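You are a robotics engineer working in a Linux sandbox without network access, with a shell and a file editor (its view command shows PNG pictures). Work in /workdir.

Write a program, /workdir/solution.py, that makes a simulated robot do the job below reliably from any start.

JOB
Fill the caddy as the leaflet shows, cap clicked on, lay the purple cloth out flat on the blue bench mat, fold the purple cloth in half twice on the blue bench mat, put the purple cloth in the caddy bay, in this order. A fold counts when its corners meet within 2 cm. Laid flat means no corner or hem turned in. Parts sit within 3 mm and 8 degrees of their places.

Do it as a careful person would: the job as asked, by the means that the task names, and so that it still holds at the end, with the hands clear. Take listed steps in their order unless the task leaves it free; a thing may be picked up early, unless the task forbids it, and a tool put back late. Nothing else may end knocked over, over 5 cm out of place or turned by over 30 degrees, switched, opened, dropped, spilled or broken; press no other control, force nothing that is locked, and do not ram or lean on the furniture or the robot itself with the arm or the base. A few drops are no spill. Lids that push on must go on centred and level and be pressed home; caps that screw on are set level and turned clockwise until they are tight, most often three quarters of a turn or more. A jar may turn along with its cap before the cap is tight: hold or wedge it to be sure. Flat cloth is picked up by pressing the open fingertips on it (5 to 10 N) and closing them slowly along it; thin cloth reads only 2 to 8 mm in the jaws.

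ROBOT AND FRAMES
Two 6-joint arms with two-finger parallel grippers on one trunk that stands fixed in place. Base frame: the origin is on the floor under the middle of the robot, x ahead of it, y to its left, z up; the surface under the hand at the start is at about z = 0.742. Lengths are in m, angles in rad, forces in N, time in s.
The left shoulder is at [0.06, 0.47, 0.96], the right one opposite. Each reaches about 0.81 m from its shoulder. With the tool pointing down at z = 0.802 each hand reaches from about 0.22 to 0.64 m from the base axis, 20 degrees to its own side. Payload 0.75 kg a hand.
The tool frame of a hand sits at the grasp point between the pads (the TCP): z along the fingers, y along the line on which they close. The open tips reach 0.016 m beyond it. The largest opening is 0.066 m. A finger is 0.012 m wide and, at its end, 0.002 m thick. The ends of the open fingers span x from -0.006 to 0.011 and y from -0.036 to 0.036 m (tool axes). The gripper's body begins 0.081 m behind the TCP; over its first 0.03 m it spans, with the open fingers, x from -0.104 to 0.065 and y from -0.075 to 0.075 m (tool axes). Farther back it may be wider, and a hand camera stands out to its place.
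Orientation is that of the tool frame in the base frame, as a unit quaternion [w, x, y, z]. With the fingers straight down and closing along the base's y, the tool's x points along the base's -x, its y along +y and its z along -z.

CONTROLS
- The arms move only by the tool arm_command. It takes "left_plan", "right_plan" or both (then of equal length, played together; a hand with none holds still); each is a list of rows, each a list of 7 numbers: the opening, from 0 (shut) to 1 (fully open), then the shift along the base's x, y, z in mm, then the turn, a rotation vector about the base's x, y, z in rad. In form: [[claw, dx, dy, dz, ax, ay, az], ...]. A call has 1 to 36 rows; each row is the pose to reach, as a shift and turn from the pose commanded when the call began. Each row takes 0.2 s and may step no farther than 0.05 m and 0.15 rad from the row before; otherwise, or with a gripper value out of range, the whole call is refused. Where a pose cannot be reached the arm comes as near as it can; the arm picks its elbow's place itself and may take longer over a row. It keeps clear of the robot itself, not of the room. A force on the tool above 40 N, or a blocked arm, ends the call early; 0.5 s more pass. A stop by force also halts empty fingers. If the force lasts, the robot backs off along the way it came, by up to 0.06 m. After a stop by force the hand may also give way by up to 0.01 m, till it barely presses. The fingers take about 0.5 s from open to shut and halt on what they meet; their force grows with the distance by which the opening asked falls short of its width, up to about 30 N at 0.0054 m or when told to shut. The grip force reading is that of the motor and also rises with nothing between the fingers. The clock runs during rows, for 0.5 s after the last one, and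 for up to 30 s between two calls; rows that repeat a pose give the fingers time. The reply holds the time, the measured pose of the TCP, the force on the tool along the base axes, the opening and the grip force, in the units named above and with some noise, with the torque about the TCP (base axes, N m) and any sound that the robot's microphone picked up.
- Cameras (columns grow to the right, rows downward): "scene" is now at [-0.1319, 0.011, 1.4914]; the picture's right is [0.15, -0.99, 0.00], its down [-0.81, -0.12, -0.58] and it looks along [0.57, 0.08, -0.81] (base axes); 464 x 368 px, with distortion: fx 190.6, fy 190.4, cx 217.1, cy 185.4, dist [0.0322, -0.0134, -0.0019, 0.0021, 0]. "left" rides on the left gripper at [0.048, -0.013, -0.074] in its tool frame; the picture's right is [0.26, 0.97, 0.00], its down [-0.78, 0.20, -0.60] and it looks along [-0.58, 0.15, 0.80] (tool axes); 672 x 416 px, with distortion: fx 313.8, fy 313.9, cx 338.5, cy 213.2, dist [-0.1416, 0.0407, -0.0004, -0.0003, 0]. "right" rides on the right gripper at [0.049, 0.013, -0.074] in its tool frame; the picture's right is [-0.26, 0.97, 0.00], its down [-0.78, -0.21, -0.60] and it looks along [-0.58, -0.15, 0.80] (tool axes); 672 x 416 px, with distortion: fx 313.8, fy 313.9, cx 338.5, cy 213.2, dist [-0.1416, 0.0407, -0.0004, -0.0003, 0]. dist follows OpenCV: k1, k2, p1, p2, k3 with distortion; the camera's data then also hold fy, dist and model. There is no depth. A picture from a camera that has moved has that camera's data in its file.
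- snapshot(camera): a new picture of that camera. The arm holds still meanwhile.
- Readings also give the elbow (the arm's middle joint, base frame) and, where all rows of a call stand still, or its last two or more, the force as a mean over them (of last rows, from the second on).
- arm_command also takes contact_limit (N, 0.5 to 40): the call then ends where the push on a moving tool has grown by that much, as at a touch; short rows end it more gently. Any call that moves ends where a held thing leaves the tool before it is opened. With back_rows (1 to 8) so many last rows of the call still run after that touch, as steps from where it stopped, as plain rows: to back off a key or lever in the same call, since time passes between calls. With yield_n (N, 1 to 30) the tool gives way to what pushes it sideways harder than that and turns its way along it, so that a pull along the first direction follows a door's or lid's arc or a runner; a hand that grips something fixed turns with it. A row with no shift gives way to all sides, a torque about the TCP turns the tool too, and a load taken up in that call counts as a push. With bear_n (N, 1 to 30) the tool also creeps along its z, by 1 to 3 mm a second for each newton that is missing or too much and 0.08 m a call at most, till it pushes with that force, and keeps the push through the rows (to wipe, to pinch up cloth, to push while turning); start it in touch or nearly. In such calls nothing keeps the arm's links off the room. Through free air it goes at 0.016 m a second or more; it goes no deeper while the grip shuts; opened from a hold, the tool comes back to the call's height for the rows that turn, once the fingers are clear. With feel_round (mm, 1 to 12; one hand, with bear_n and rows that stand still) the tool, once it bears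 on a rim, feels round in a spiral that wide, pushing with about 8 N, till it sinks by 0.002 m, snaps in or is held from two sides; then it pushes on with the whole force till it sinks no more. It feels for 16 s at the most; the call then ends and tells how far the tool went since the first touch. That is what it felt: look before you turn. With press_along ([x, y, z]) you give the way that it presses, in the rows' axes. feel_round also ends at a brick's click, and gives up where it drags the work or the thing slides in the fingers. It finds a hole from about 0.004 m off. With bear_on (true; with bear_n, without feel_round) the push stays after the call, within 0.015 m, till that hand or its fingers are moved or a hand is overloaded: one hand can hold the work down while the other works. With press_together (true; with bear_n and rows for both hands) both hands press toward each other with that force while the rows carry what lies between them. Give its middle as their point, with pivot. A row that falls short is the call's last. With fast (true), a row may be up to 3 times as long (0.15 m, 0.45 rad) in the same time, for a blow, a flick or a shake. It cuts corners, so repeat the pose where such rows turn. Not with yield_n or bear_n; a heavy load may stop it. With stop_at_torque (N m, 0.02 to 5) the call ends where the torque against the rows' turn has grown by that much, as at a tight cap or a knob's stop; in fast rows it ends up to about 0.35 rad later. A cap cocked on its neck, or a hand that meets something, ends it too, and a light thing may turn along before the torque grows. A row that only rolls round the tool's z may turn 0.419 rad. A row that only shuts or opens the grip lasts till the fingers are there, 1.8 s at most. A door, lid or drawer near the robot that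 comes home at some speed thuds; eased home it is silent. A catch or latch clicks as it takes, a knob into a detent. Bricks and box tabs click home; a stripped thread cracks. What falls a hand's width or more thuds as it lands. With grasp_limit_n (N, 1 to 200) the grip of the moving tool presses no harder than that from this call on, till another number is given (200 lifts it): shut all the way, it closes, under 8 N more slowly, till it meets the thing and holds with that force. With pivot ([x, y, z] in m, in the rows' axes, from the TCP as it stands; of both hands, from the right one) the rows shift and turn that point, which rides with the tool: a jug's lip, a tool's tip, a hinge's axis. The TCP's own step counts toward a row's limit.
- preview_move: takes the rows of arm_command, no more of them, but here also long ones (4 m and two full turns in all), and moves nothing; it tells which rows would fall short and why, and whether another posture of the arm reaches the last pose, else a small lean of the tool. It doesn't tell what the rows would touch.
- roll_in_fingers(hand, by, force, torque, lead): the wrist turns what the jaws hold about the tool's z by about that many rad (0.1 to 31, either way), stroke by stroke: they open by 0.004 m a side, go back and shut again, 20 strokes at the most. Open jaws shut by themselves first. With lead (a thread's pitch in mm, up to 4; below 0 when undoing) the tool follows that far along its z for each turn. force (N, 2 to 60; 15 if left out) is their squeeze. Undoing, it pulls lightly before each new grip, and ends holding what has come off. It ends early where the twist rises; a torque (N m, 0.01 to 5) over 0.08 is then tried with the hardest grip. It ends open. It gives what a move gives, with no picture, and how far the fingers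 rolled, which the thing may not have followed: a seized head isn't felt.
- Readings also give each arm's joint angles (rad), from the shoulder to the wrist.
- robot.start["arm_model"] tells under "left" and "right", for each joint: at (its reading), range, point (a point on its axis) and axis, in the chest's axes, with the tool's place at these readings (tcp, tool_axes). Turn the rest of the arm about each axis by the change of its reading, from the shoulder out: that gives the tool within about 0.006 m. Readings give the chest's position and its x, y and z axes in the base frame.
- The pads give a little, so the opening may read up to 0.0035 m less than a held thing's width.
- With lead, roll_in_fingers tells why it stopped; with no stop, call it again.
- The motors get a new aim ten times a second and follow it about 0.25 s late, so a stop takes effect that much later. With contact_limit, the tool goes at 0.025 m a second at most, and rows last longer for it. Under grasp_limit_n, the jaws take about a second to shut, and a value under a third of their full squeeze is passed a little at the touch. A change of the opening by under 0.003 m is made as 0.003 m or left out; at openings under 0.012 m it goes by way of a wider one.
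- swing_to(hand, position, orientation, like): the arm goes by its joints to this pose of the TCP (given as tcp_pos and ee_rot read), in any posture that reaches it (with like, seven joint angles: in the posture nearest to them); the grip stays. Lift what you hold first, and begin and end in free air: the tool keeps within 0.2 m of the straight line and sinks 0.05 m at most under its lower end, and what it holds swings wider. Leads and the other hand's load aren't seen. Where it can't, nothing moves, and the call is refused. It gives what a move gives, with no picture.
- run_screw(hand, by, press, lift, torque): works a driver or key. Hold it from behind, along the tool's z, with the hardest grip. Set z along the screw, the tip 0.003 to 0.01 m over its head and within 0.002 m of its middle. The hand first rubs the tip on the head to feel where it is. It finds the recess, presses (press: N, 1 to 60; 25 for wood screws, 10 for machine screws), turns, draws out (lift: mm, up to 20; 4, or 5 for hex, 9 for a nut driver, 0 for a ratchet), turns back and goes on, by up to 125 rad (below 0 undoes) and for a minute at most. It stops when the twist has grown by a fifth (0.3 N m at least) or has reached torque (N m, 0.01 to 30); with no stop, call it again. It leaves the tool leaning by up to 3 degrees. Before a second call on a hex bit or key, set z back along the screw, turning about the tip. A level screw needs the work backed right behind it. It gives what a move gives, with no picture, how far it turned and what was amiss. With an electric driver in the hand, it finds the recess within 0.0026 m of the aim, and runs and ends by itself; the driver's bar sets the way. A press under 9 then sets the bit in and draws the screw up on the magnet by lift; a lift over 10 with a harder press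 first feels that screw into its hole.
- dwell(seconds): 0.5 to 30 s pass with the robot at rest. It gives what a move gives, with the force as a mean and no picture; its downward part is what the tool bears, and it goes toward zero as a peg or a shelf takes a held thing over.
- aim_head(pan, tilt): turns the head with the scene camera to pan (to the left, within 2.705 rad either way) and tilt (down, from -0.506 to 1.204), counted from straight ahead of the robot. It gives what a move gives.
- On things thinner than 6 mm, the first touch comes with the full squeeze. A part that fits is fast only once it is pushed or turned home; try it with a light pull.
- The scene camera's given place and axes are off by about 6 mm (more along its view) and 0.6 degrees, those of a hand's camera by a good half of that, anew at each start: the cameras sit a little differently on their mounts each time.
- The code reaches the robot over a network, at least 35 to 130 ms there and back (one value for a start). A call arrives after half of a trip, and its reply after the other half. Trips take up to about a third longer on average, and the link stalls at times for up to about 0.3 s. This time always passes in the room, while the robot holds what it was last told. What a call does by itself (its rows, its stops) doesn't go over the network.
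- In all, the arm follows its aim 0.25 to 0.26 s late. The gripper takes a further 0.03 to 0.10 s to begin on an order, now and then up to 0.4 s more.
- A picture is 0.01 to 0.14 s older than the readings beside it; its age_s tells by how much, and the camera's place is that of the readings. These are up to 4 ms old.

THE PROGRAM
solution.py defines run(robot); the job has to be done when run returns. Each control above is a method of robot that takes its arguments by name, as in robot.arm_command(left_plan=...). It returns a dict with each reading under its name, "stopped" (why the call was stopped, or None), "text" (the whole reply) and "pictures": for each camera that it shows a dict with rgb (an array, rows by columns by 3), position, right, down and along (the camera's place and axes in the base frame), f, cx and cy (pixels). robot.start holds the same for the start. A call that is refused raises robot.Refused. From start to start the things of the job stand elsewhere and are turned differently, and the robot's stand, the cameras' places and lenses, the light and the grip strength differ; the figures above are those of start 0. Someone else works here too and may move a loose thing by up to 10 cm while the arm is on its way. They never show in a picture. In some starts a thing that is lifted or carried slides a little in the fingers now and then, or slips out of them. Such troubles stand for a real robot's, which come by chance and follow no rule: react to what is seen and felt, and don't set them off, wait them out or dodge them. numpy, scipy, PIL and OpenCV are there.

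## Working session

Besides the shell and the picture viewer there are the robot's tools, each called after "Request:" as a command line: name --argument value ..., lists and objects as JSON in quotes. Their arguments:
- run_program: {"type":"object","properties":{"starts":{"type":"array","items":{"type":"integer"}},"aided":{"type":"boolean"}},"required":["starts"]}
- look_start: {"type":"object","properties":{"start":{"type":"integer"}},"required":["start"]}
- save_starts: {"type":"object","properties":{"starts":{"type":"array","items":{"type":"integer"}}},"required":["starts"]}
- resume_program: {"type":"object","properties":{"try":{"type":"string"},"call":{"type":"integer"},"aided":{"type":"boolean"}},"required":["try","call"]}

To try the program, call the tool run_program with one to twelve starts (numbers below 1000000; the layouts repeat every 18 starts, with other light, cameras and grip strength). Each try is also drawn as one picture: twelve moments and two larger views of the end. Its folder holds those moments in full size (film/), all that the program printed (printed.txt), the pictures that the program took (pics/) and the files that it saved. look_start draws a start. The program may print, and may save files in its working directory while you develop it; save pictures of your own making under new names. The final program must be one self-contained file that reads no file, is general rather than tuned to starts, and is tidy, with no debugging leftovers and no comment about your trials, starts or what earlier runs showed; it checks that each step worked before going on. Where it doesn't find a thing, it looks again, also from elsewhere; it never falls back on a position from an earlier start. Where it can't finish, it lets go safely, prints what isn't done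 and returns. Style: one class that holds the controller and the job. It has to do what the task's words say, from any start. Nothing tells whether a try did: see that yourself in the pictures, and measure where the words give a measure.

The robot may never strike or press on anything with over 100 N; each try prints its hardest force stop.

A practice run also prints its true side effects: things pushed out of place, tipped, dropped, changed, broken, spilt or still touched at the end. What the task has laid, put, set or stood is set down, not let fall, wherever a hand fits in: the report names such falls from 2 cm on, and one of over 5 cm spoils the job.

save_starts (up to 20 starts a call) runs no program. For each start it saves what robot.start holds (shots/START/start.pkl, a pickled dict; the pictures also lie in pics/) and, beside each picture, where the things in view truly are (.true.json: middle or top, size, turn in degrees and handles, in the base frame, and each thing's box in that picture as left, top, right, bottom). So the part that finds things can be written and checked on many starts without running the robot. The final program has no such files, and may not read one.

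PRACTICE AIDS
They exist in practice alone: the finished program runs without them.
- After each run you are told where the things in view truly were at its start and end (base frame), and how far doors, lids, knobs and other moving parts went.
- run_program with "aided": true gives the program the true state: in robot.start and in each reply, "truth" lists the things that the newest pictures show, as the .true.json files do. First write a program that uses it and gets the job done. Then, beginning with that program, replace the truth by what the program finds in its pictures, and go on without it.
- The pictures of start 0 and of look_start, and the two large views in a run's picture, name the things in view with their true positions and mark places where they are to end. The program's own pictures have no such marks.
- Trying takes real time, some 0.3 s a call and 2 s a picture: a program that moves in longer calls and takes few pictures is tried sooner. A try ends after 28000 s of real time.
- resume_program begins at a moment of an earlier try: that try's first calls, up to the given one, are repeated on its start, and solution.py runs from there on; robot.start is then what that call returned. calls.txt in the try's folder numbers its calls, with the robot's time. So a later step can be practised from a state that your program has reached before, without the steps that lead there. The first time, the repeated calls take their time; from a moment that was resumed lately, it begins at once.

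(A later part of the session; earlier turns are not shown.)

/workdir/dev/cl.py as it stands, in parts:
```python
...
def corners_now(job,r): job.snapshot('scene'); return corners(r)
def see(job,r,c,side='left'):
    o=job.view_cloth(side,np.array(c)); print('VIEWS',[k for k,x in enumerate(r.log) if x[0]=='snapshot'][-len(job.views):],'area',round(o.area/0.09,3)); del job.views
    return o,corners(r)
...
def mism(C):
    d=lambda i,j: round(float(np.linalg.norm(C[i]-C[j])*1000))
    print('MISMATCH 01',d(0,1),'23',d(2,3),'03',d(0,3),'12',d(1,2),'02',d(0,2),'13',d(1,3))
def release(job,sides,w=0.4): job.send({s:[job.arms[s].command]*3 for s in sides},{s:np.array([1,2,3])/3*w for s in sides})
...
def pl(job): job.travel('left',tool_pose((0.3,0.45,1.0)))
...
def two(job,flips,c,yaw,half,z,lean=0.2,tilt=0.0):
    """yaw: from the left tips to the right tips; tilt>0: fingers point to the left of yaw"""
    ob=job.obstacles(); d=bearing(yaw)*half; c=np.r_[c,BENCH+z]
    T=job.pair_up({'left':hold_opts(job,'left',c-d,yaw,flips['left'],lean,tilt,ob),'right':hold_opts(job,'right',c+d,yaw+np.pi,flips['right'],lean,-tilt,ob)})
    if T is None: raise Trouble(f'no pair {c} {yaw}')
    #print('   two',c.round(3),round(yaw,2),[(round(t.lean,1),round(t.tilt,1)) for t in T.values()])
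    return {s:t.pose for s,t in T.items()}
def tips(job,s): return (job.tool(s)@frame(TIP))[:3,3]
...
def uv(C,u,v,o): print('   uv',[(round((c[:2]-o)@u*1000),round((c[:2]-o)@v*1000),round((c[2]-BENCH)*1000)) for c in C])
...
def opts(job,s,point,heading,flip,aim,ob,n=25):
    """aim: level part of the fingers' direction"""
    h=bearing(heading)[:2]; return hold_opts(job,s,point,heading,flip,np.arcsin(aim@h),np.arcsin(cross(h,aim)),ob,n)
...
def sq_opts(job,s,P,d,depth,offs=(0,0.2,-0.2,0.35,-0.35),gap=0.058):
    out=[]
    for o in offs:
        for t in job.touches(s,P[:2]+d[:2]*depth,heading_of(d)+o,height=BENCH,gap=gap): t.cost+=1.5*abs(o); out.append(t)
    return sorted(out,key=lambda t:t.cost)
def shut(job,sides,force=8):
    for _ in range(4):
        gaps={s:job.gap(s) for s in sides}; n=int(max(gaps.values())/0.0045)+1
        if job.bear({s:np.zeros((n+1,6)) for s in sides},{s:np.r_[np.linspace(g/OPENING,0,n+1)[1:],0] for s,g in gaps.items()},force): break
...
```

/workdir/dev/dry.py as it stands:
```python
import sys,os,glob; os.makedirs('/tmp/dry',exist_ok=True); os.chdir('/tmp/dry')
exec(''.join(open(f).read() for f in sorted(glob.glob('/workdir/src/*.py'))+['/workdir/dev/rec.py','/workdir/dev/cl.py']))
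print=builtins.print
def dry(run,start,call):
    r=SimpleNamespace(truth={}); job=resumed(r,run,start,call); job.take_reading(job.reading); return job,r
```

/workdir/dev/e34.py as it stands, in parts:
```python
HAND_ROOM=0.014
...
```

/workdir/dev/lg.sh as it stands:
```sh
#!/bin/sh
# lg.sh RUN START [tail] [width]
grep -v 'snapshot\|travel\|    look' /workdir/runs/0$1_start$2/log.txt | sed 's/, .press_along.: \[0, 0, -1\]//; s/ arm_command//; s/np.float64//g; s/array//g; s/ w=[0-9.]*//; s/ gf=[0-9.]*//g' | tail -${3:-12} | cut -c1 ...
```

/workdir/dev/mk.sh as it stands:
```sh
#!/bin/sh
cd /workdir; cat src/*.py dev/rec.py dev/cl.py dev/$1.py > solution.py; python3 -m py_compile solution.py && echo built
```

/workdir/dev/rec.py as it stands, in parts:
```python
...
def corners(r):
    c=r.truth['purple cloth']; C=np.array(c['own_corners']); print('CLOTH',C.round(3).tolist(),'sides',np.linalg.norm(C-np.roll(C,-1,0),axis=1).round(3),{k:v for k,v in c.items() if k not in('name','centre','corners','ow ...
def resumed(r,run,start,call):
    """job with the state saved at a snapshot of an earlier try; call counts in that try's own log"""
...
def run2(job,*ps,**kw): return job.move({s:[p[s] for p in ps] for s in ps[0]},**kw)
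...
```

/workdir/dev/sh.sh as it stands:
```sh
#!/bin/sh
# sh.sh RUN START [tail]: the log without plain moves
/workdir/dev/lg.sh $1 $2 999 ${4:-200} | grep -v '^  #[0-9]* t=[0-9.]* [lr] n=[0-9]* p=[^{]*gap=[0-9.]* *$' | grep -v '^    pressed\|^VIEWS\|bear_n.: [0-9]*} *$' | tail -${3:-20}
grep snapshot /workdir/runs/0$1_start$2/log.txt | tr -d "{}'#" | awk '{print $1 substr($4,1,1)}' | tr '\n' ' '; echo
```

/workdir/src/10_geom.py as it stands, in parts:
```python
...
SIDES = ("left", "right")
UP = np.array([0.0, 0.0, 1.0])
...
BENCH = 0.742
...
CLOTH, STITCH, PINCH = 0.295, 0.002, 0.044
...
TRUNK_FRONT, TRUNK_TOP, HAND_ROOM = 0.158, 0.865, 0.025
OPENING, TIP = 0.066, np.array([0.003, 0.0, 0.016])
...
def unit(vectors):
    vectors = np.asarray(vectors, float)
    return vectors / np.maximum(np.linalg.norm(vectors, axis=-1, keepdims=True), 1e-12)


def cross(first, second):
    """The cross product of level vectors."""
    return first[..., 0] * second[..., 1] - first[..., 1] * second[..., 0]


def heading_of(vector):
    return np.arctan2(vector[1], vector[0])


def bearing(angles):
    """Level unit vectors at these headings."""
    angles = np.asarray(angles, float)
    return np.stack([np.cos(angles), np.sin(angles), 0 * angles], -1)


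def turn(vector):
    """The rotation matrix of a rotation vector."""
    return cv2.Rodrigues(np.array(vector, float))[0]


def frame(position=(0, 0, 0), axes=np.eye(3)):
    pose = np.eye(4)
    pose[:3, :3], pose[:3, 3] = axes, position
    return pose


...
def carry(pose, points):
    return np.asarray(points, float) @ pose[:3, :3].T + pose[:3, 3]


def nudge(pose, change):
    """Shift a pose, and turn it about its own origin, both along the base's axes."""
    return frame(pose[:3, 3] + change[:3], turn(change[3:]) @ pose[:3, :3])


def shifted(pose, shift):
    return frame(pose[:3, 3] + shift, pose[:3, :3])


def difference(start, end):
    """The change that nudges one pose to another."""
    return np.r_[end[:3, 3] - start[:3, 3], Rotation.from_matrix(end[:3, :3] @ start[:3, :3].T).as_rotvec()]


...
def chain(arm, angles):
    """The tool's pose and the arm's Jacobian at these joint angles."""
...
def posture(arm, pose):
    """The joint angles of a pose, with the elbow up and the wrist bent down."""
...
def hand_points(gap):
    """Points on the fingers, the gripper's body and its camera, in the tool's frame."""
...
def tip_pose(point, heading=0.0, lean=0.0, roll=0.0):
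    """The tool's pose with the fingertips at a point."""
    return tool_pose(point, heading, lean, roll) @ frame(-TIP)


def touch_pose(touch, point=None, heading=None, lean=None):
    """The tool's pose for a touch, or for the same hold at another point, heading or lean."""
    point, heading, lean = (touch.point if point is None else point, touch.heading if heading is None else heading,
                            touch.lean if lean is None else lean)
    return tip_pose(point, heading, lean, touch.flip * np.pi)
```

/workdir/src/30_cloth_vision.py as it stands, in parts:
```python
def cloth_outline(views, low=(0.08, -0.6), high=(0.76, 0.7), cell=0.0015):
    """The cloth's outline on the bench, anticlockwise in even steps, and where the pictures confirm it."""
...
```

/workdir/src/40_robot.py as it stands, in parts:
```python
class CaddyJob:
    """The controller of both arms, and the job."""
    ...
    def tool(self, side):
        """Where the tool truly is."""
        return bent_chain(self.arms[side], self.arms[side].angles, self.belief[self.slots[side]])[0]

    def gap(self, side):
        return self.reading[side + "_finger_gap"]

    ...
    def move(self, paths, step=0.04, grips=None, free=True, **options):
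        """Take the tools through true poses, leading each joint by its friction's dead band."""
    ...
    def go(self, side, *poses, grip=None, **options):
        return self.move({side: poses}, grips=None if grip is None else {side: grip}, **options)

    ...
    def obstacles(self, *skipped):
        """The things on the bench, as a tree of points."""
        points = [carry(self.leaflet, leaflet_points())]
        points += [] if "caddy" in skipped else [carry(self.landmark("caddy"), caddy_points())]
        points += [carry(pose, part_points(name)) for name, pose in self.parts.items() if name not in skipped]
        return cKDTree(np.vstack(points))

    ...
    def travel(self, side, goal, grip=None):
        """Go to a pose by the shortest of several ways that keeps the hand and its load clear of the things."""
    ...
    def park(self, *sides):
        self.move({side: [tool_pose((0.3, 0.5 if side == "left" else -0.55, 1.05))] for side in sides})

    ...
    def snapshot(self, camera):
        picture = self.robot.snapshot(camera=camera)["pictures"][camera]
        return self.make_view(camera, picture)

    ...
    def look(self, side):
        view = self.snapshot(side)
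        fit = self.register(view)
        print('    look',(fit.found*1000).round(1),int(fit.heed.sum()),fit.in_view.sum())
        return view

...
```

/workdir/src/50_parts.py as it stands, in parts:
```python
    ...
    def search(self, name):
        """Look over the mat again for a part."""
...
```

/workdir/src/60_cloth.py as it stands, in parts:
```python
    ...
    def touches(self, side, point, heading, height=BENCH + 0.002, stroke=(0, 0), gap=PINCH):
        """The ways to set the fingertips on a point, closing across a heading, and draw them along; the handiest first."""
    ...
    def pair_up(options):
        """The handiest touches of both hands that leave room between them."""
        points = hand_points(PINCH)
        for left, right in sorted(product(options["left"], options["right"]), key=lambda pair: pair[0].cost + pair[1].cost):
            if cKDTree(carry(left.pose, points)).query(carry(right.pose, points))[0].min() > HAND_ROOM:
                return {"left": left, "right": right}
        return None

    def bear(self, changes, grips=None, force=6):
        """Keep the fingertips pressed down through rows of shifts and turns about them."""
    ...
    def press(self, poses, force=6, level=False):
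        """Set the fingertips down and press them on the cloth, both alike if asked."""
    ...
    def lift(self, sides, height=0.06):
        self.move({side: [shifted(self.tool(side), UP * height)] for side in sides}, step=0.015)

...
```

```bash
cd /workdir; cat >> dev/cl.py <<'E'
def laykeep(job,F,half,end,Y,lean=0.1,length=0.13,via=2,tilt=-0.3,h=0.018):
    d=bearing(Y+np.pi/2)[:2]; end=np.array(end); a=end-(length+0.03)*d
    l,rr=tips(job,'left'),tips(job,'right'); c=(l+rr)[:2]/2; y0=heading_of(rr-l); H=length+0.03
    W=[two(job,F,c+(a-c)*i/via,y0+(Y-y0)*i/via,half,H,lean) for i in range(via+1)]
    run2(job,*W,two(job,F,a+0.02*d,Y,half,length-0.005,lean),two(job,F,end-0.04*d,Y,half,0.04,lean,tilt),two(job,F,end,Y,half,h,lean,tilt),step=0.015)
    release(job,['left']); job.lift(['left'],0.07)
def tip_corner(job,s,p,d):
    view=job.look(s); view.pose=job.tool(s)@job.arms[s].mount
    o=cloth_outline([view],p-0.1,p+0.1,0.001); P=o.points[o.seen]; P=P[np.linalg.norm(P-p,axis=1)<0.04]
    a,b=(turn(UP*k*np.pi/4)[:2,:2]@d for k in (1,-1)); q=a*(P@a).min()+b*(P@b).min(); print('   corner',((q-p)*1000).round(1)); return q
def classic2(job,r,A,B,K,u,depth=0.017,yaw=1.0,gap=0.058,fk=0):
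    v=np.array([u[1],-u[0]]); ob=job.obstacles(); D,E=unit(u+v),unit(-u+v); hk=heading_of(u); k0=tips(job,'right') if r else np.r_[A+0.14*v+0.014*u,BENCH+0.018]
    Q=job.pair_up({'left':sq_opts(job,'left',A,D,depth,gap=gap),'right':opts(job,'right',k0,hk,fk,-0.5*v+0.2*u,ob,80)}); T=Q['left']
    print('   pair',T.point,round(T.heading-heading_of(D),2),T.flip,round(T.lean,1),round(T.cost,2),round(Q['right'].lean,1),round(Q['right'].tilt,1))
    def way(B):
        W=[]
        for f,z,w in ((0.15,0.06,0.1),(0.35,0.10,0.35),(0.5,0.11,0.55),(0.7,0.085,0.8),(0.9,0.04,1),(1,0.016,1)):
            h=T.heading+w*(yaw*np.arcsin(np.clip(cross(D,E),-1,1))-(T.heading-heading_of(D)))
            P={'left':opts(job,'left',np.r_[T.point[:2]*(1-f)+f*(B+E*depth),BENCH+z],h,T.flip,0.3*v,ob,50),
               'right':opts(job,'right',np.r_[k0[:2]*(1-f)+f*K,BENCH+z],hk,fk,-0.4*v,ob,50)}
            R=job.pair_up(P); print('   way',f,[len(x) for x in P.values()],R and [(round(float(t.lean),1),round(float(t.tilt),1)) for t in R.values()]); W.append(R and {s:R[s].pose for s in SIDES})
        return W
    if r is None: return way(B)
    s='left'; job.go('right',Q['right'].pose,step=0.015)
    job.travel(s,shifted(T.pose,UP*0.05),grip=gap/OPENING); A=tip_corner(job,s,A,D); T.point=np.r_[A+D*depth,BENCH]
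    job.press({s:touch_pose(T)},8,level=True); job.snapshot(s); shut(job,[s]); job.lift([s],0.025); job.snapshot(s)
    C=corners(r); mism(C); W=way(B)
    run2(job,*W[:3],step=0.015); C=corners_now(job,r); W=way((C[0,:2]+C[3,:2])/2+(0.003,-0.001))
    for s in SIDES: job.snapshot(s)
    run2(job,*W[3:],step=0.015)
    for s in SIDES: job.snapshot(s)
    mism(corners(r)); release(job,SIDES,0.4); job.lift(SIDES,0.06); job.snapshot('left'); pl(job)
    o,C=see(job,r,B+0.07*(v-u),'right'); mism(C)
E
cd dev; time python3 - <<'E'
exec(open('dry.py').read())
job,r=dry(38,1,21); HAND_ROOM=0.02
for psi,M in ((0,(0.37,0.0)),(-0.3,(0.41,-0.02)),(-0.5,(0.42,-0.03))):
    print(psi,M); M=np.array(M); v=bearing(psi)[:2]; u=np.array([-v[1],v[0]]); L=0.1475
    try: classic2(job,None,M-L*v-L*u,M-L*v+L*u,M+0.133*u-0.005*v,u)
    except Exception as e: print(repr(e))
E
```

```text
0 (0.37, 0.0)
   pair [ 0.2345 -0.1355  0.742 ] 0.35 0 -0.6 2.42 0.2 0.6
   way 0.15 [40, 50] [(0.1, -0.2), (0.1, 0.6)]
   way 0.35 [50, 50] [(0.4, -0.1), (-0.0, 0.4)]
   way 0.5 [50, 50] [(0.3, -0.1), (0.2, 0.4)]
   way 0.7 [50, 50] [(0.4, 0.1), (0.4, 0.4)]
   way 0.9 [50, 50] None
   way 1 [50, 32] None
-0.3 (0.41, -0.02)
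   pair [ 0.2405 -0.1094  0.742 ] 0.35 0 -0.4 1.29 0.2 0.5
   way 0.15 [49, 50] [(0.1, -0.2), (0.1, 0.6)]
   way 0.35 [50, 50] [(0.4, -0.1), (-0.0, 0.4)]
   way 0.5 [50, 50] [(0.3, -0.1), (0.2, 0.4)]
   way 0.7 [50, 50] [(0.4, 0.1), (0.4, 0.4)]
   way 0.9 [50, 45] [(0.4, 0.2), (0.6, 0.4)]
   way 1 [50, 23] [(0.5, 0.3), (0.7, 0.2)]
-0.5 (0.42, -0.03)
   pair [ 0.2362 -0.0839  0.742 ] 0.35 1 -0.5 1.18 0.2 0.6
   way 0.15 [50, 50] [(-0.0, -0.3), (-0.0, 0.4)]
   way 0.35 [50, 50] [(0.3, -0.1), (-0.0, 0.4)]
   way 0.5 [50, 50] [(0.3, -0.0), (0.1, 0.4)]
   way 0.7 [50, 50] [(0.3, 0.2), (0.3, 0.4)]
   way 0.9 [50, 45] [(0.2, 0.1), (0.6, 0.4)]
   way 1 [50, 17] [(0.3, 0.2), (0.7, 0.3)]
real	0m13.037s
user	0m13.156s
sys	0m0.068s
```

```bash
cd /workdir; sed -i 's/t.cost+=1.5\*abs(o)/t.cost+=4*abs(o)/' dev/cl.py; cd dev; python3 - <<'E' | grep -v "way 0\."
exec(open('dry.py').read())
job,r=dry(38,1,21); HAND_ROOM=0.02
for psi,M in ((-0.5,(0.43,-0.005)),(-0.7,(0.445,-0.035)),(-0.9,(0.455,-0.07))):
    print(psi,M); M=np.array(M); v=bearing(psi)[:2]; u=np.array([-v[1],v[0]]); L=0.1475
    try: classic2(job,None,M-L*v-L*u,M-L*v+L*u,M+0.128*u-0.005*v,u)
    except Exception as e: print(repr(e))
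E
```

```text
-0.5 (0.43, -0.005)
   pair [ 0.2462 -0.0589  0.742 ] 0.2 0 -0.2 1.33 0.2 0.7
   way 1 [50, 0] None
-0.7 (0.445, -0.035)
   pair [ 0.2541 -0.0513  0.742 ] 0.2 0 -0.0 1.12 0.3 0.6
   way 1 [50, 7] [(0.5, 0.2), (0.7, 0.3)]
-0.9 (0.455, -0.07)
   pair [ 0.2647 -0.0481  0.742 ] 0.0 0 0.2 0.29 0.2 0.7
   way 1 [50, 17] [(0.4, 0.2), (0.7, 0.4)]
```

```bash
cd /workdir; cat > dev/e35.py <<'E'
HAND_ROOM=0.02
def main(r):
    job=resumed(r,38,1,21); half=np.linalg.norm(tips(job,'left')-tips(job,'right'))/2; psi=-0.9; M=np.array([0.455,-0.07]); v=bearing(psi)[:2]; u=np.array([-v[1],v[0]])
    laykeep(job,{'left':0,'right':0},half,M-0.012*v,-np.pi/2+psi,via=3); C=corners_now(job,r); mism(C); uv(C,u,v,M); off=np.array([0.003,-0.001])
    classic2(job,r,(C[1,:2]+C[2,:2])/2+off,(C[0,:2]+C[3,:2])/2+off,M+0.13*u-0.005*v,u)
E
dev/mk.sh e35
```

```text
built
```

Request:
resume_program --try "038_start1" --call 97 --aided true

```text
start 1: the program ran to its end; ended at 266 s after 29 calls; force stops 0; side effects: none; picture: runs/059_start1/film.png
truly, at the start (base frame, m): screen cleaner bottle middle [0.648, -0.327, 0.791], turned -80.0 degrees; swab tube middle [0.531, -0.343, 0.784], turned -100.0 degrees; dust brush middle [0.499, -0.453, 0.793], turned -108.0 degrees; spray cap middle [0.611, -0.434, 0.756], turned 99.0 degrees; purple cloth middle [0.441, 0.315, 0.755], its own corners [[0.45, 0.382, 0.748], [0.411, 0.316, 0.741], [0.44, 0.197, 0.741], [0.53, 0.372, 0.741]], 24% lying open; blue bench mat top [0.455, -0.15, 0.742], turned -90.0 degrees; caddy bay top [0.301, -0.335, 0.746], turned -90.0 degrees; cleaning caddy middle [0.335, -0.335, 0.757], turned -90.0 degrees; slim battery middle [0.53, -0.665, 0.756], turned -90.0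 degrees
truly, at the end (base frame, m): screen cleaner bottle middle [0.648, -0.327, 0.791], turned -80.0 degrees; swab tube middle [0.531, -0.343, 0.784], turned -100.0 degrees; dust brush middle [0.499, -0.453, 0.793], turned -108.0 degrees; spray cap middle [0.611, -0.434, 0.756], turned 99.0 degrees; purple cloth middle [0.479, 0.046, 0.748], its own corners [[0.464, 0.134, 0.745], [0.51, 0.157, 0.76], [0.451, 0.111, 0.756], [0.466, 0.125, 0.743]], 27% lying open; blue bench mat top [0.455, -0.15, 0.742], turned -90.0 degrees; caddy bay top [0.301, -0.335, 0.746], turned -90.0 degrees; red scrap tray middle [0.38, 0.57, 0.754], turned -90.0 degrees; leaflet middle [0.69, -0.021, 0.875], turned -98.0 degrees; cleaning caddy middle [0.335, -0.335, 0.757], turned -90.0 degrees; grey bumper middle [0.314, 0.795, 0.771], turned -90.0 degrees; phone bezel middle [0.38, 0.795, 0.77], turned -90.0 degrees; cracked display middle [0.38, 0.795, 0.768], turned -90.0 degrees; rugged phone body middle [0.38, 0.795, 0.763], turned -90.0 degrees; orange bumper middle [0.446, 0.795, 0.771], turned -90.0 degrees
```

```bash
cd /workdir; dev/sh.sh 59 1 30 | grep -v "way" | cut -c1-160; python3 dev/view.py 59:1 1-50 4 1600
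```

```text
CLOTH [[0.479, 0.135, 0.744], [0.249, -0.048, 0.746], [0.245, -0.056, 0.743], [0.481, 0.125, 0.743]] sides [0.294 0.009 0.297 0.01 ] {'top_z': 0.772, 'lies_open
MISMATCH 01 294 23 297 03 10 12 9 02 302 13 289
   uv [(146, -146, 2), (-148, -145, 4), (-156, -142, 1), (142, -137, 1)]
   pair [ 0.2669 -0.0549  0.742 ] 0.35 0 0.1 1.63 0.2 0.7
   corner [-5.9 -1. ]
CLOTH [[0.464, 0.134, 0.744], [0.256, -0.063, 0.755], [0.249, -0.067, 0.76], [0.466, 0.125, 0.743]] sides [0.287 0.009 0.29  0.009] {'top_z': 0.769, 'lies_open'
MISMATCH 01 287 23 290 03 9 12 9 02 295 13 282
CLOTH [[0.464, 0.134, 0.744], [0.363, 0.03, 0.856], [0.356, 0.035, 0.857], [0.466, 0.125, 0.743]] sides [0.183 0.009 0.182 0.009] {'top_z': 0.874, 'lies_open': 
CLOTH [[0.464, 0.134, 0.745], [0.46, 0.115, 0.767], [0.461, 0.117, 0.757], [0.466, 0.125, 0.743]] sides [0.029 0.01  0.017 0.009] {'top_z': 0.779, 'lies_open': 
MISMATCH 01 29 23 17 03 9 12 10 02 21 13 27
CLOTH [[0.464, 0.134, 0.745], [0.51, 0.157, 0.76], [0.451, 0.111, 0.756], [0.466, 0.125, 0.743]] sides [0.054 0.075 0.024 0.009] {'top_z': 0.773, 'lies_open': 0
MISMATCH 01 54 23 24 03 9 12 75 02 29 13 57
4s 7l 11l 14l 16s 17l 18r 20l 21r 24l 27r 29r 
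```

View /workdir/pics/a.png

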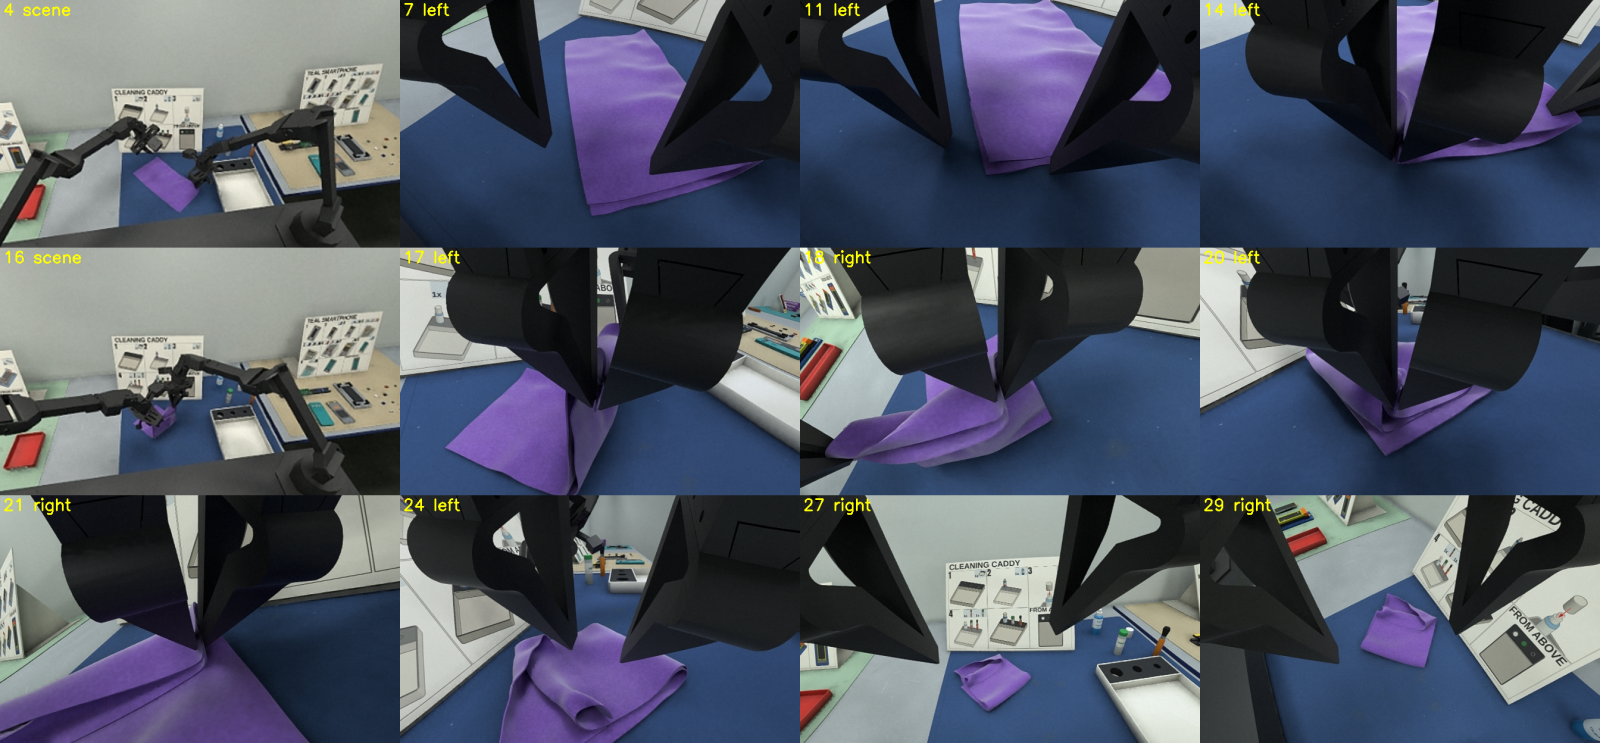

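```bash
cd /workdir; cat >> dev/cl.py <<'E'
def scoop_at(job,s,T,q,inw,tilt=0.06,force=7,outside=0.007):
    inw=np.r_[inw,0]; q=np.r_[q,BENCH+0.003]
    pose=nudge(touch_pose(T,q+inw*(job.gap(s)/2-outside))@frame(TIP),np.r_[0,0,0,np.cross(inw,UP)*tilt])@frame(-TIP)
    job.press({s:pose},force)
    for _ in range(3):
        ax=job.tool(s)[:3,1]; err=tilt-ax[2]*np.sign(ax@inw)
        if abs(err)>0.008: job.bear({s:[np.r_[0,0,0,np.cross(inw,UP)*(err+0.004*np.sign(err))]]*3},force=force)
    job.snapshot(s); t=tips(job,s)-q; print('   outer',round((t@inw-job.gap(s)/2)*1000,1),'side',round(cross(inw,t)*1000,1))
    for _ in range(3):
        g0=job.gap(s); n=int(g0/0.0045)+1; gs=np.r_[np.linspace(g0,0,n+1)[1:],0]
        if job.bear({s:np.outer((g0-gs)*0.5+0.003,np.r_[inw,0,0,0])},{s:gs/OPENING},force): break
    job.lift([s],0.025); job.snapshot(s)
def classic3(job,r,A,B,K,u,inset=0.016,gap=0.044,fk=0,roll=-np.pi,trail=0.7,back=0.028):
    v=np.array([u[1],-u[0]]); ob=job.obstacles(); hk=heading_of(u); k0=tips(job,'right') if r else np.r_[A+0.14*v+0.014*u,BENCH+0.018]
    Q=job.pair_up({'left':job.touches('left',A+v*inset+u*(gap/2-0.007),heading_of(v),stroke=u*gap/2,gap=gap),'right':opts(job,'right',k0,hk,fk,-0.5*v+0.2*u,ob,80)}); T=Q['left']
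    print('   pair',T.point,T.flip,round(T.lean,1),round(T.cost,2),round(Q['right'].lean,1),round(Q['right'].tilt,1),posture(job.arms['right'],Q['right'].pose)[5])
    def way(B):
        W=[]; a=A+v*inset+u*(gap-0.007)
        for f,z,w in ((0.12,0.05,0.15),(0.3,0.085,0.35),(0.5,0.10,0.55),(0.7,0.08,0.75),(0.9,0.04,0.92),(1,0.018,1)):
            P={'left':opts(job,'left',np.r_[a*(1-f)+f*(B+v*inset-u*back),BENCH+z],T.heading,T.flip,0.2*v-np.sin(trail)*u*max(2*f-1,-0.2)*1.0,ob,50),
               'right':opts(job,'right',np.r_[k0[:2]*(1-f)+f*K,BENCH+z+0.006],hk+roll*w,fk,-0.45*v,ob,50)}
            R=job.pair_up(P); print('   way',f,[len(x) for x in P.values()],R and [(round(float(t.lean),1),round(float(t.tilt),1)) for t in R.values()],R and posture(job.arms['right'],R['right'].pose)[5].round(2)); W.append(R and {s:R[s].pose for s in SIDES})
        return W
    if r is None: return way(B)
    s='left'; job.go('right',Q['right'].pose,step=0.015)
    job.travel(s,shifted(T.pose,UP*0.05),grip=gap/OPENING); A=tip_corner(job,s,A,unit(u+v))
    scoop_at(job,s,T,A+v*inset,u)
    C=corners(r); mism(C); W=way(B)
    run2(job,*W[:3],step=0.015); C=corners_now(job,r); B=(C[0,:2]+C[3,:2])/2+(0.003,-0.001); W=way(B)
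    for s in SIDES: job.snapshot(s)
    run2(job,*W[3:],step=0.015)
    for s in SIDES: job.snapshot(s)
    uv(corners(r),u,v,B); release(job,SIDES,0.4); job.snapshot('left'); job.move({s:[shifted(job.tool(s),-0.05*job.tool(s)[:3,2]+UP*0.02)] for s in SIDES},step=0.015); job.snapshot('left'); pl(job)
    o,C=see(job,r,B+0.07*(v-u),'right'); mism(C); uv(C,u,v,B)
E
cd dev; python3 - <<'E'
exec(open('dry.py').read())
job,r=dry(59,1,4); HAND_ROOM=0.02
for psi,M in ((-0.9,(0.455,-0.07)),):
    print(psi,M); M=np.array(M); v=bearing(psi)[:2]; u=np.array([-v[1],v[0]]); L=0.1475
    classic3(job,None,M-L*v-L*u,M-L*v+L*u,M+0.125*u-0.005*v,u)
E
```

```text
-0.9 (0.455, -0.07)
   pair [ 0.2695 -0.0494  0.744 ] 0 0.1 1.75 0.2 0.7 -0.9523281211717615
   way 0.12 [50, 50] [(0.3, 0.1), (-0.3, 0.4)] 0.09
   way 0.3 [50, 50] [(0.3, 0.1), (-0.5, 0.2)] 0.78
   way 0.5 [50, 50] [(0.3, -0.0), (-0.5, -0.1)] 1.58
   way 0.7 [50, 50] [(0.2, -0.3), (-0.5, -0.4)] 2.24
   way 0.9 [50, 24] [(0.2, -0.5), (-0.5, -0.5)] 2.63
   way 1 [50, 7] [(0.2, -0.7), (-0.6, -0.5)] 2.73
```

```bash
cd /workdir; cat > dev/e36.py <<'E'
HAND_ROOM=0.02
def main(r):
    job=resumed(r,59,1,4); psi=-0.9; M=np.array([0.455,-0.07]); v=bearing(psi)[:2]; u=np.array([-v[1],v[0]])
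    C=corners(r); off=np.array([0.003,-0.001])
    classic3(job,r,(C[1,:2]+C[2,:2])/2+off,(C[0,:2]+C[3,:2])/2+off,M+0.122*u-0.005*v,u)
E
dev/mk.sh e36
```

```text
built
```

Request:
resume_program --try "059_start1" --call 101 --aided true

```text
start 1: the program ran to its end; ended at 209 s after 0 calls; force stops 0; side effects: cc cloth is still touched; picture: runs/060_start1/film.png
truly, at the start (base frame, m): screen cleaner bottle middle [0.648, -0.327, 0.791], turned -80.0 degrees; swab tube middle [0.531, -0.343, 0.784], turned -100.0 degrees; dust brush middle [0.499, -0.453, 0.793], turned -108.0 degrees; spray cap middle [0.611, -0.434, 0.756], turned 99.0 degrees; purple cloth middle [0.441, 0.315, 0.755], its own corners [[0.45, 0.382, 0.748], [0.411, 0.316, 0.741], [0.44, 0.197, 0.741], [0.53, 0.372, 0.741]], 24% lying open; blue bench mat top [0.455, -0.15, 0.742], turned -90.0 degrees; caddy bay top [0.301, -0.335, 0.746], turned -90.0 degrees; cleaning caddy middle [0.335, -0.335, 0.757], turned -90.0 degrees; slim battery middle [0.53, -0.665, 0.756], turned -90.0 degrees
truly, at the end (base frame, m): screen cleaner bottle middle [0.648, -0.327, 0.791], turned -80.0 degrees; dust brush middle [0.499, -0.453, 0.793], turned -108.0 degrees; purple cloth middle [0.402, -0.014, 0.745], its own corners [[0.479, 0.135, 0.744], [0.249, -0.048, 0.746], [0.245, -0.056, 0.743], [0.481, 0.125, 0.743]], 50% lying open; caddy bay top [0.301, -0.335, 0.746], turned -90.0 degrees; leaflet middle [0.69, -0.021, 0.875], turned -98.0 degrees; cleaning caddy middle [0.335, -0.335, 0.757], turned -90.0 degrees
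+C[2,:2])/2+off,(C[0,:2]+C[3,:2])/2+off,M+0.122*u-0.005*v,u)
    ~~~~~~~~^^^^^^^^^^^^^^^^^^^^^^^^^^^^^^^^^^^^^^^^^^^^^^^^^^^^^^^^^^^^^^^^^^^^^^^^^^^
  File "solution.py", line 1608, in classic3
    Q=job.pair_up({'left':job.touches('left',A+v*inset+u*(gap/2-0.007),heading_of(v),stroke=u*gap/2,gap=gap),'right':opts(job,'right',k0,hk,fk,-0.5*v+0.2*u,ob,80)}); T=Q['left']
                                                                                                                                                                        ~^^^^^^^^
TypeError: 'NoneType' object is not subscriptable
```

```bash
cd /workdir; dev/sh.sh 60 1 30 | grep -v "way\|^CLOTH" | cut -c1-160; python3 dev/view.py 60:1 4-50 4 1600
```

```text
Traceback (most recent call last):
  File "solution.py", line 1209, in run
    try: main(r)
         ~~~~^^^
  File "solution.py", line 1632, in main
    classic3(job,r,(C[1,:2]+C[2,:2])/2+off,(C[0,:2]+C[3,:2])/2+off,M+0.122*u-0.005*v,u)
    ~~~~~~~~^^^^^^^^^^^^^^^^^^^^^^^^^^^^^^^^^^^^^^^^^^^^^^^^^^^^^^^^^^^^^^^^^^^^^^^^^^^
  File "solution.py", line 1608, in classic3
    Q=job.pair_up({'left':job.touches('left',A+v*inset+u*(gap/2-0.007),heading_of(v),stroke=u*gap/2,gap=gap),'right':opts(job,'right',k0,hk,fk,-0.5*v+0.2*u,ob,8
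                                                                                                                                                                
TypeError: 'NoneType' object is not subscriptable
Traceback (most recent call last):
  File "/workdir/dev/view.py", line 35, in <module>
    sheet(ims,cols,'/workdir/pics/a.png',w)
    ~~~~~^^^^^^^^^^^^^^^^^^^^^^^^^^^^^^^^^^
  File "/workdir/dev/view.py", line 10, in sheet
    H=max(i.shape[0] for i in ims);W=max(i.shape[1] for i in ims)
ValueError: max() iterable argument is empty
```

View /workdir/pics/a.png

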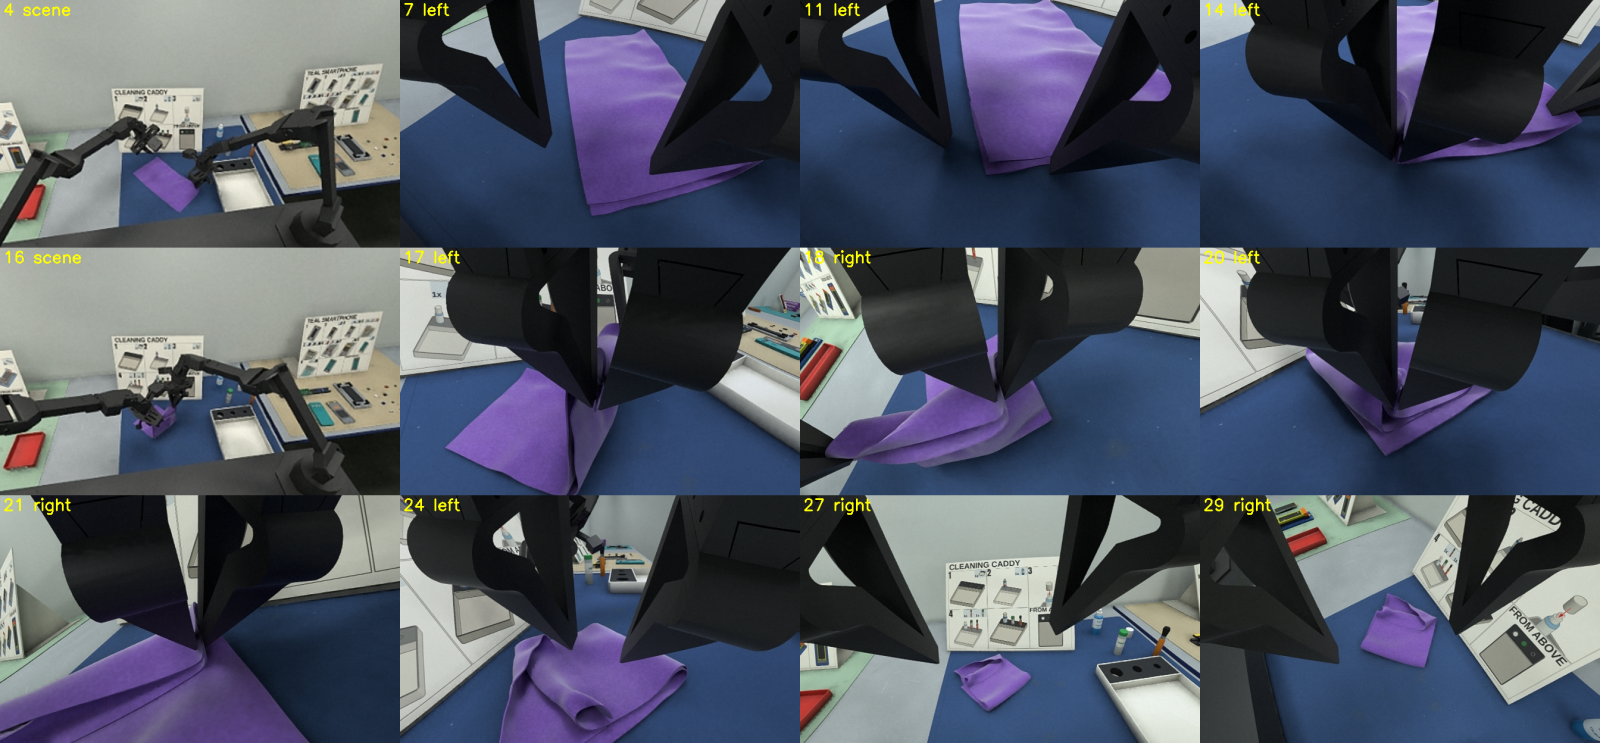

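```bash
cd /workdir; sed -i 's/^HAND_ROOM=0.02/HAND_ROOM=0.008; TRUNK_FRONT=0.148/' dev/e36.py; dev/mk.sh e36; cd dev; python3 - <<'E' | head -1
exec(open('dry.py').read())
job,r=dry(59,1,4); HAND_ROOM=0.008; TRUNK_FRONT=0.148
psi=-0.9; M=np.array([0.455,-0.07]); v=bearing(psi)[:2]; u=np.array([-v[1],v[0]])
classic3(job,None,np.array([0.25,-0.053]),np.array([0.47,0.13]),M+0.122*u-0.005*v,u)
E
```

```text
built
   pair [ 0.2717 -0.0562  0.744 ] 0 0.1 0.05 0.2 0.6 -0.8771446144172854
```

Request:
resume_program --try "059_start1" --call 101 --aided true

```text
start 1: the program ran to its end; ended at 254 s after 25 calls; force stops 0; side effects: none; picture: runs/061_start1/film.png
truly, at the start (base frame, m): screen cleaner bottle middle [0.648, -0.327, 0.791], turned -80.0 degrees; swab tube middle [0.531, -0.343, 0.784], turned -100.0 degrees; dust brush middle [0.499, -0.453, 0.793], turned -108.0 degrees; spray cap middle [0.611, -0.434, 0.756], turned 99.0 degrees; purple cloth middle [0.441, 0.315, 0.755], its own corners [[0.45, 0.382, 0.748], [0.411, 0.316, 0.741], [0.44, 0.197, 0.741], [0.53, 0.372, 0.741]], 24% lying open; blue bench mat top [0.455, -0.15, 0.742], turned -90.0 degrees; caddy bay top [0.301, -0.335, 0.746], turned -90.0 degrees; cleaning caddy middle [0.335, -0.335, 0.757], turned -90.0 degrees; slim battery middle [0.53, -0.665, 0.756], turned -90.0 degrees
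truly, at the end (base frame, m): screen cleaner bottle middle [0.648, -0.327, 0.791], turned -80.0 degrees; swab tube middle [0.531, -0.343, 0.784], turned -100.0 degrees; dust brush middle [0.499, -0.453, 0.793], turned -108.0 degrees; spray cap middle [0.611, -0.434, 0.756], turned 99.0 degrees; purple cloth middle [0.456, 0.033, 0.748], its own corners [[0.452, 0.135, 0.743], [0.471, 0.134, 0.744], [0.457, 0.123, 0.748], [0.473, 0.126, 0.743]], 27% lying open; blue bench mat top [0.455, -0.15, 0.742], turned -90.0 degrees; caddy bay top [0.301, -0.335, 0.746], turned -90.0 degrees; red scrap tray middle [0.38, 0.57, 0.754], turned -90.0 degrees; leaflet middle [0.69, -0.021, 0.875], turned -98.0 degrees; cleaning caddy middle [0.335, -0.335, 0.757], turned -90.0 degrees; grey bumper middle [0.314, 0.795, 0.771], turned -90.0 degrees; phone bezel middle [0.38, 0.795, 0.77], turned -90.0 degrees; cracked display middle [0.38, 0.795, 0.768], turned -90.0 degrees; rugged phone body middle [0.38, 0.795, 0.763], turned -90.0 degrees; orange bumper middle [0.446, 0.795, 0.771], turned -90.0 degrees
```

```bash
cd /workdir; dev/sh.sh 61 1 30 | grep -v "way\|^CLOTH" | cut -c1-160; python3 dev/view.py 61:1 4-50 4 1600
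```

```text
   pair [ 0.2717 -0.0562  0.744 ] 0 0.1 0.05 0.2 0.7 -0.947316949983768
   corner [-5.6 -0.9]
   outer -8.2 side 0.2
MISMATCH 01 268 23 274 03 22 12 16 02 266 13 276
   uv [(-6, -13, 1), (-18, 13, 39), (-29, 11, 28), (4, 8, 1)]
MISMATCH 01 19 23 17 03 23 12 18 02 14 13 8
   uv [(-7, -12, 1), (7, 0, 2), (-10, 0, 6), (4, 8, 1)]
3l 6l 9l 11s 12l 13r 15l 16r 18l 20l 23r 25r 
```

View /workdir/pics/a.png

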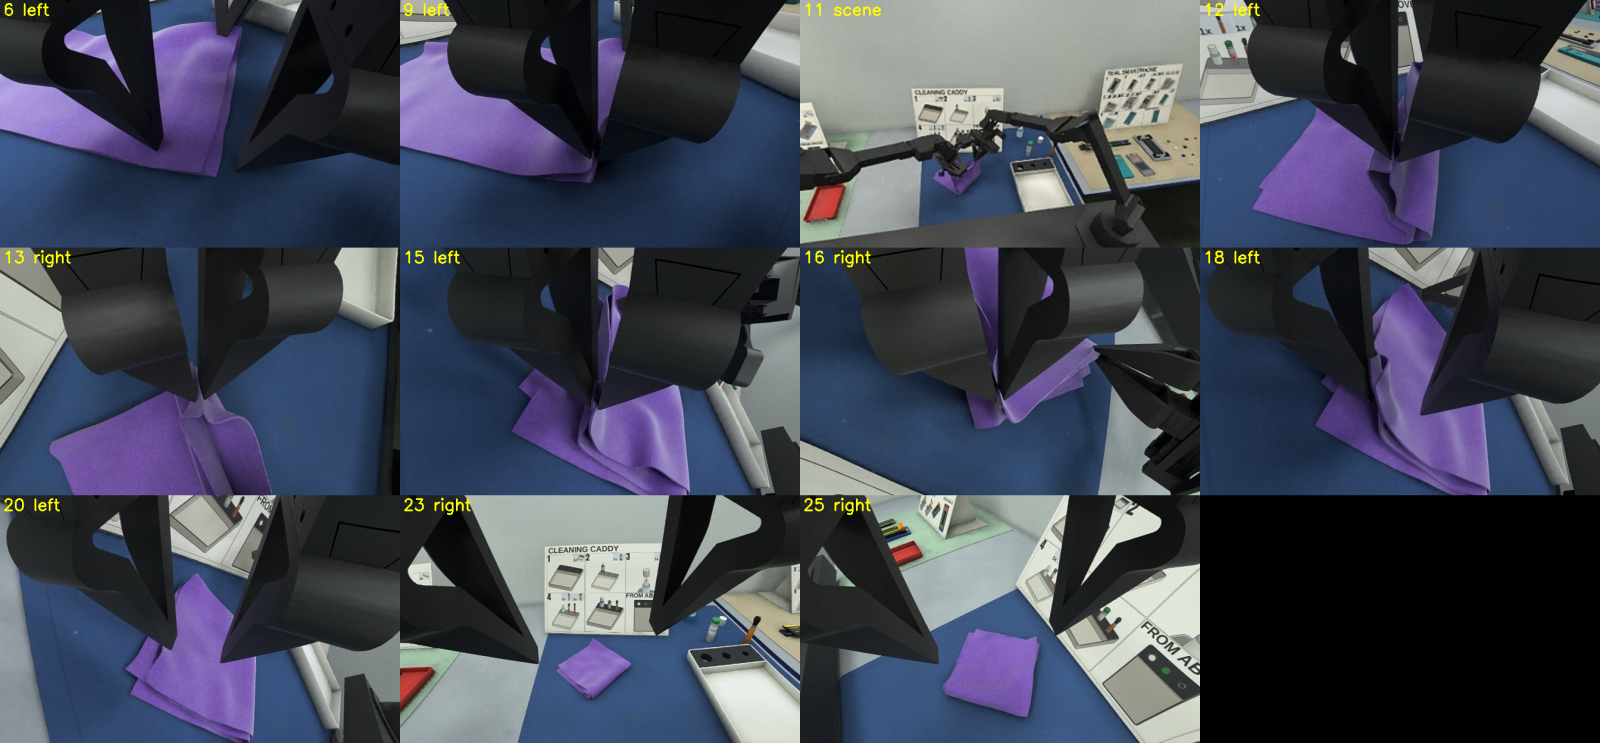

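```bash
cd /workdir; sed -n 1,22p runs/061_start1/log.txt | grep -v way | cut -c1-200; grep "#[3-9] t" runs/056_start1/log.txt | cut -c1-150
```

```text
CLOTH [[0.479, 0.135, 0.744], [0.249, -0.048, 0.746], [0.245, -0.056, 0.743], [0.481, 0.125, 0.743]] sides [0.294 0.009 0.297 0.01 ] {'top_z': 0.772, 'lies_open': 0.5}
   pair [ 0.2717 -0.0562  0.744 ] 0 0.1 0.05 0.2 0.7 -0.947316949983768
  #1 t=210.7 arm_command r n=6 p=[0.3493, -0.1502, 0.7759] F=[0.1, -0.7, 2.2] gap=0.0023 gf=24.3  w=4.7 
    travel 1 0.019 0.017
  #2 t=214.7 arm_command l n=16 p=[0.2723, -0.0535, 0.8201] F=[-1.3, 3.6, 1.2] gap=0.0438 gf=0.0  w=7.2 
  #3 snapshot {'camera': 'left'}
    look [ 0.1  0.3 -0.9  3.5  1.7  0.9 -0.1  0.1  0.  -0.   0.  -0. ] 30 220
   corner [-5.6 -0.9]
  #4 t=216.9 arm_command l n=6 p=[0.2626, -0.0575, 0.7709] F=[-0.2, 0.5, 1.6] gap=0.0438 gf=0.1  w=3.8 
  #5 t=218.7 arm_command l n=6 p=[0.2621, -0.058, 0.7632] F=[-1.3, 4.1, 11.2] gap=0.0434 gf=0.2 {'bear_n': 7, 'press_along': [0, 0, -1]} w=3.3 
    pressed [array([-1.2, -0.7, -1. ,  2.3,  3. ,  4.1])]
  #6 snapshot {'camera': 'left'}
   outer -8.2 side 0.2
  #7 t=221.7 arm_command l n=11 p=[0.2672, -0.054, 0.7637] F=[-1.0, -7.1, 7.2] gap=0.0025 gf=24.1 {'bear_n': 7, 'press_along': [0, 0, -1]} w=7.6 
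  #8 t=223.1 arm_command l n=4 p=[0.2677, -0.0529, 0.7754] F=[1.1, 0.5, -1.9] gap=0.0024 gf=24.1  w=3.6 
  #9 snapshot {'camera': 'left'}
CLOTH [[0.454, 0.136, 0.743], [0.265, -0.051, 0.777], [0.263, -0.048, 0.761], [0.474, 0.126, 0.743]] sides [0.268 0.016 0.274 0.022] {'top_z': 0.777, 'lies_open': 0.49}
MISMATCH 01 268 23 274 03 22 12 16 02 266 13 276
  #3 t=220.8 arm_command l n=5 p=[0.3086, 0.0178, 0.7734] F=[1.0, -0.4, 0.8] gap=0.0501 gf=0.0  w=2.1 
  #4 t=222.6 arm_command l n=6 p=[0.3088, 0.0175, 0.7632] F=[-0.3, 4.8, 12.5] gap=0.0506 gf=1.2 {'bear_n': 7, 'press_along': [0, 0, -1]} w=3.8 
  #6 t=224.7 arm_command l n=7 p=[0.3153, 0.0106, 0.7622] F=[-3.7, 7.1, 7.5] gap=0.027 gf=0.6 {'bear_n': 7, 'press_along': [0, 0, -1]} w=8.6 
  #8 t=227.1 arm_command l n=8 p=[0.3273, 0.0031, 0.7627] F=[-4.6, 6.0, 8.6] gap=0.0033 gf=23.8 {'bear_n': 7, 'press_along': [0, 0, -1]} w=11.7 
```

```bash
cd /workdir; cat > dev/e37.py <<'E'
import re
def main(r):
    job=CaddyJob(r); job.park('right'); job.go('left',tip_pose((0.36,0.0,BENCH+0.1),-0.6)); a=job.arms['left']; o=chain(a,a.command)[0]; pts=hand_points(PINCH)
    for flip in (0,1):
        for h in (0,-0.4,-0.8,-1.2,-1.57):
            out=[]
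            for lean in (-0.3,0,0.2,0.45):
                xs=0.33-0.004*np.arange(34); P=[tip_pose((0.34,0,BENCH+0.05),h,lean,flip*np.pi/2*(1 if h<-0.1 else 1))]+[tip_pose((x,-0.03,BENCH+0.003),h,lean,flip*np.pi) for x in xs]
                rows=[[0.66,*(difference(o,p)[:3]*1000).tolist(),*difference(o,p)[3:].tolist()] for p in P]
                t=r.robot.preview_move(left_plan=rows)['text']
                m=re.search(r'rows? (\d+)',t); k=int(m.group(1)) if m else 99
                mod=next((x for x,p in zip(xs,P[1:]) if np.maximum(carry(p,pts)[:,0]-0.158,carry(p,pts)[:,2]-0.865).min()<0),0)
                out.append(f"{lean}: {xs[k-2] if 2<=k<36 else k:.3f} {'body' if 'body' in t else 'other'} mod {mod:.3f}")
            print(flip,h,' | '.join(out))
    print(t)
E
dev/mk.sh e37
```

```text
built
```

Request:
run_program --starts '[1]' --aided true

```text
start 1: the program ran to its end; ended at 8 s after 42 calls; force stops 0; side effects: none; picture: runs/062_start1/film.png
truly, at the start (base frame, m): screen cleaner bottle middle [0.648, -0.327, 0.791], turned -80.0 degrees; swab tube middle [0.531, -0.343, 0.784], turned -100.0 degrees; dust brush middle [0.499, -0.453, 0.793], turned -108.0 degrees; spray cap middle [0.611, -0.434, 0.756], turned 99.0 degrees; purple cloth middle [0.441, 0.315, 0.755], its own corners [[0.45, 0.382, 0.748], [0.411, 0.316, 0.741], [0.44, 0.197, 0.741], [0.53, 0.372, 0.741]], 24% lying open; blue bench mat top [0.455, -0.15, 0.742], turned -90.0 degrees; caddy bay top [0.301, -0.335, 0.746], turned -90.0 degrees; cleaning caddy middle [0.335, -0.335, 0.757], turned -90.0 degrees; slim battery middle [0.53, -0.665, 0.756], turned -90.0 degrees
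truly, at the end (base frame, m): screen cleaner bottle middle [0.648, -0.327, 0.791], turned -80.0 degrees; swab tube middle [0.531, -0.343, 0.784], turned -100.0 degrees; dust brush middle [0.499, -0.453, 0.793], turned -108.0 degrees; spray cap middle [0.611, -0.434, 0.756], turned 99.0 degrees; purple cloth middle [0.441, 0.315, 0.755], its own corners [[0.45, 0.382, 0.748], [0.411, 0.316, 0.741], [0.44, 0.197, 0.741], [0.53, 0.372, 0.741]], 24% lying open; blue bench mat top [0.455, -0.15, 0.742], turned -90.0 degrees; caddy bay top [0.301, -0.335, 0.746], turned -90.0 degrees; leaflet middle [0.69, -0.021, 0.875], turned -98.0 degrees; cleaning caddy middle [0.335, -0.335, 0.757], turned -90.0 degrees; back cover middle [0.385, -0.755, 0.748], turned -95.0 degrees; slim battery middle [0.53, -0.665, 0.756], turned -90.0 degrees; main board middle [0.53, -0.755, 0.756], turned -90.0 degrees; board rest middle [0.53, -0.755, 0.747], turned -90.0 degrees; phone frame middle [0.385, -0.855, 0.745], turned -86.0 degrees
```

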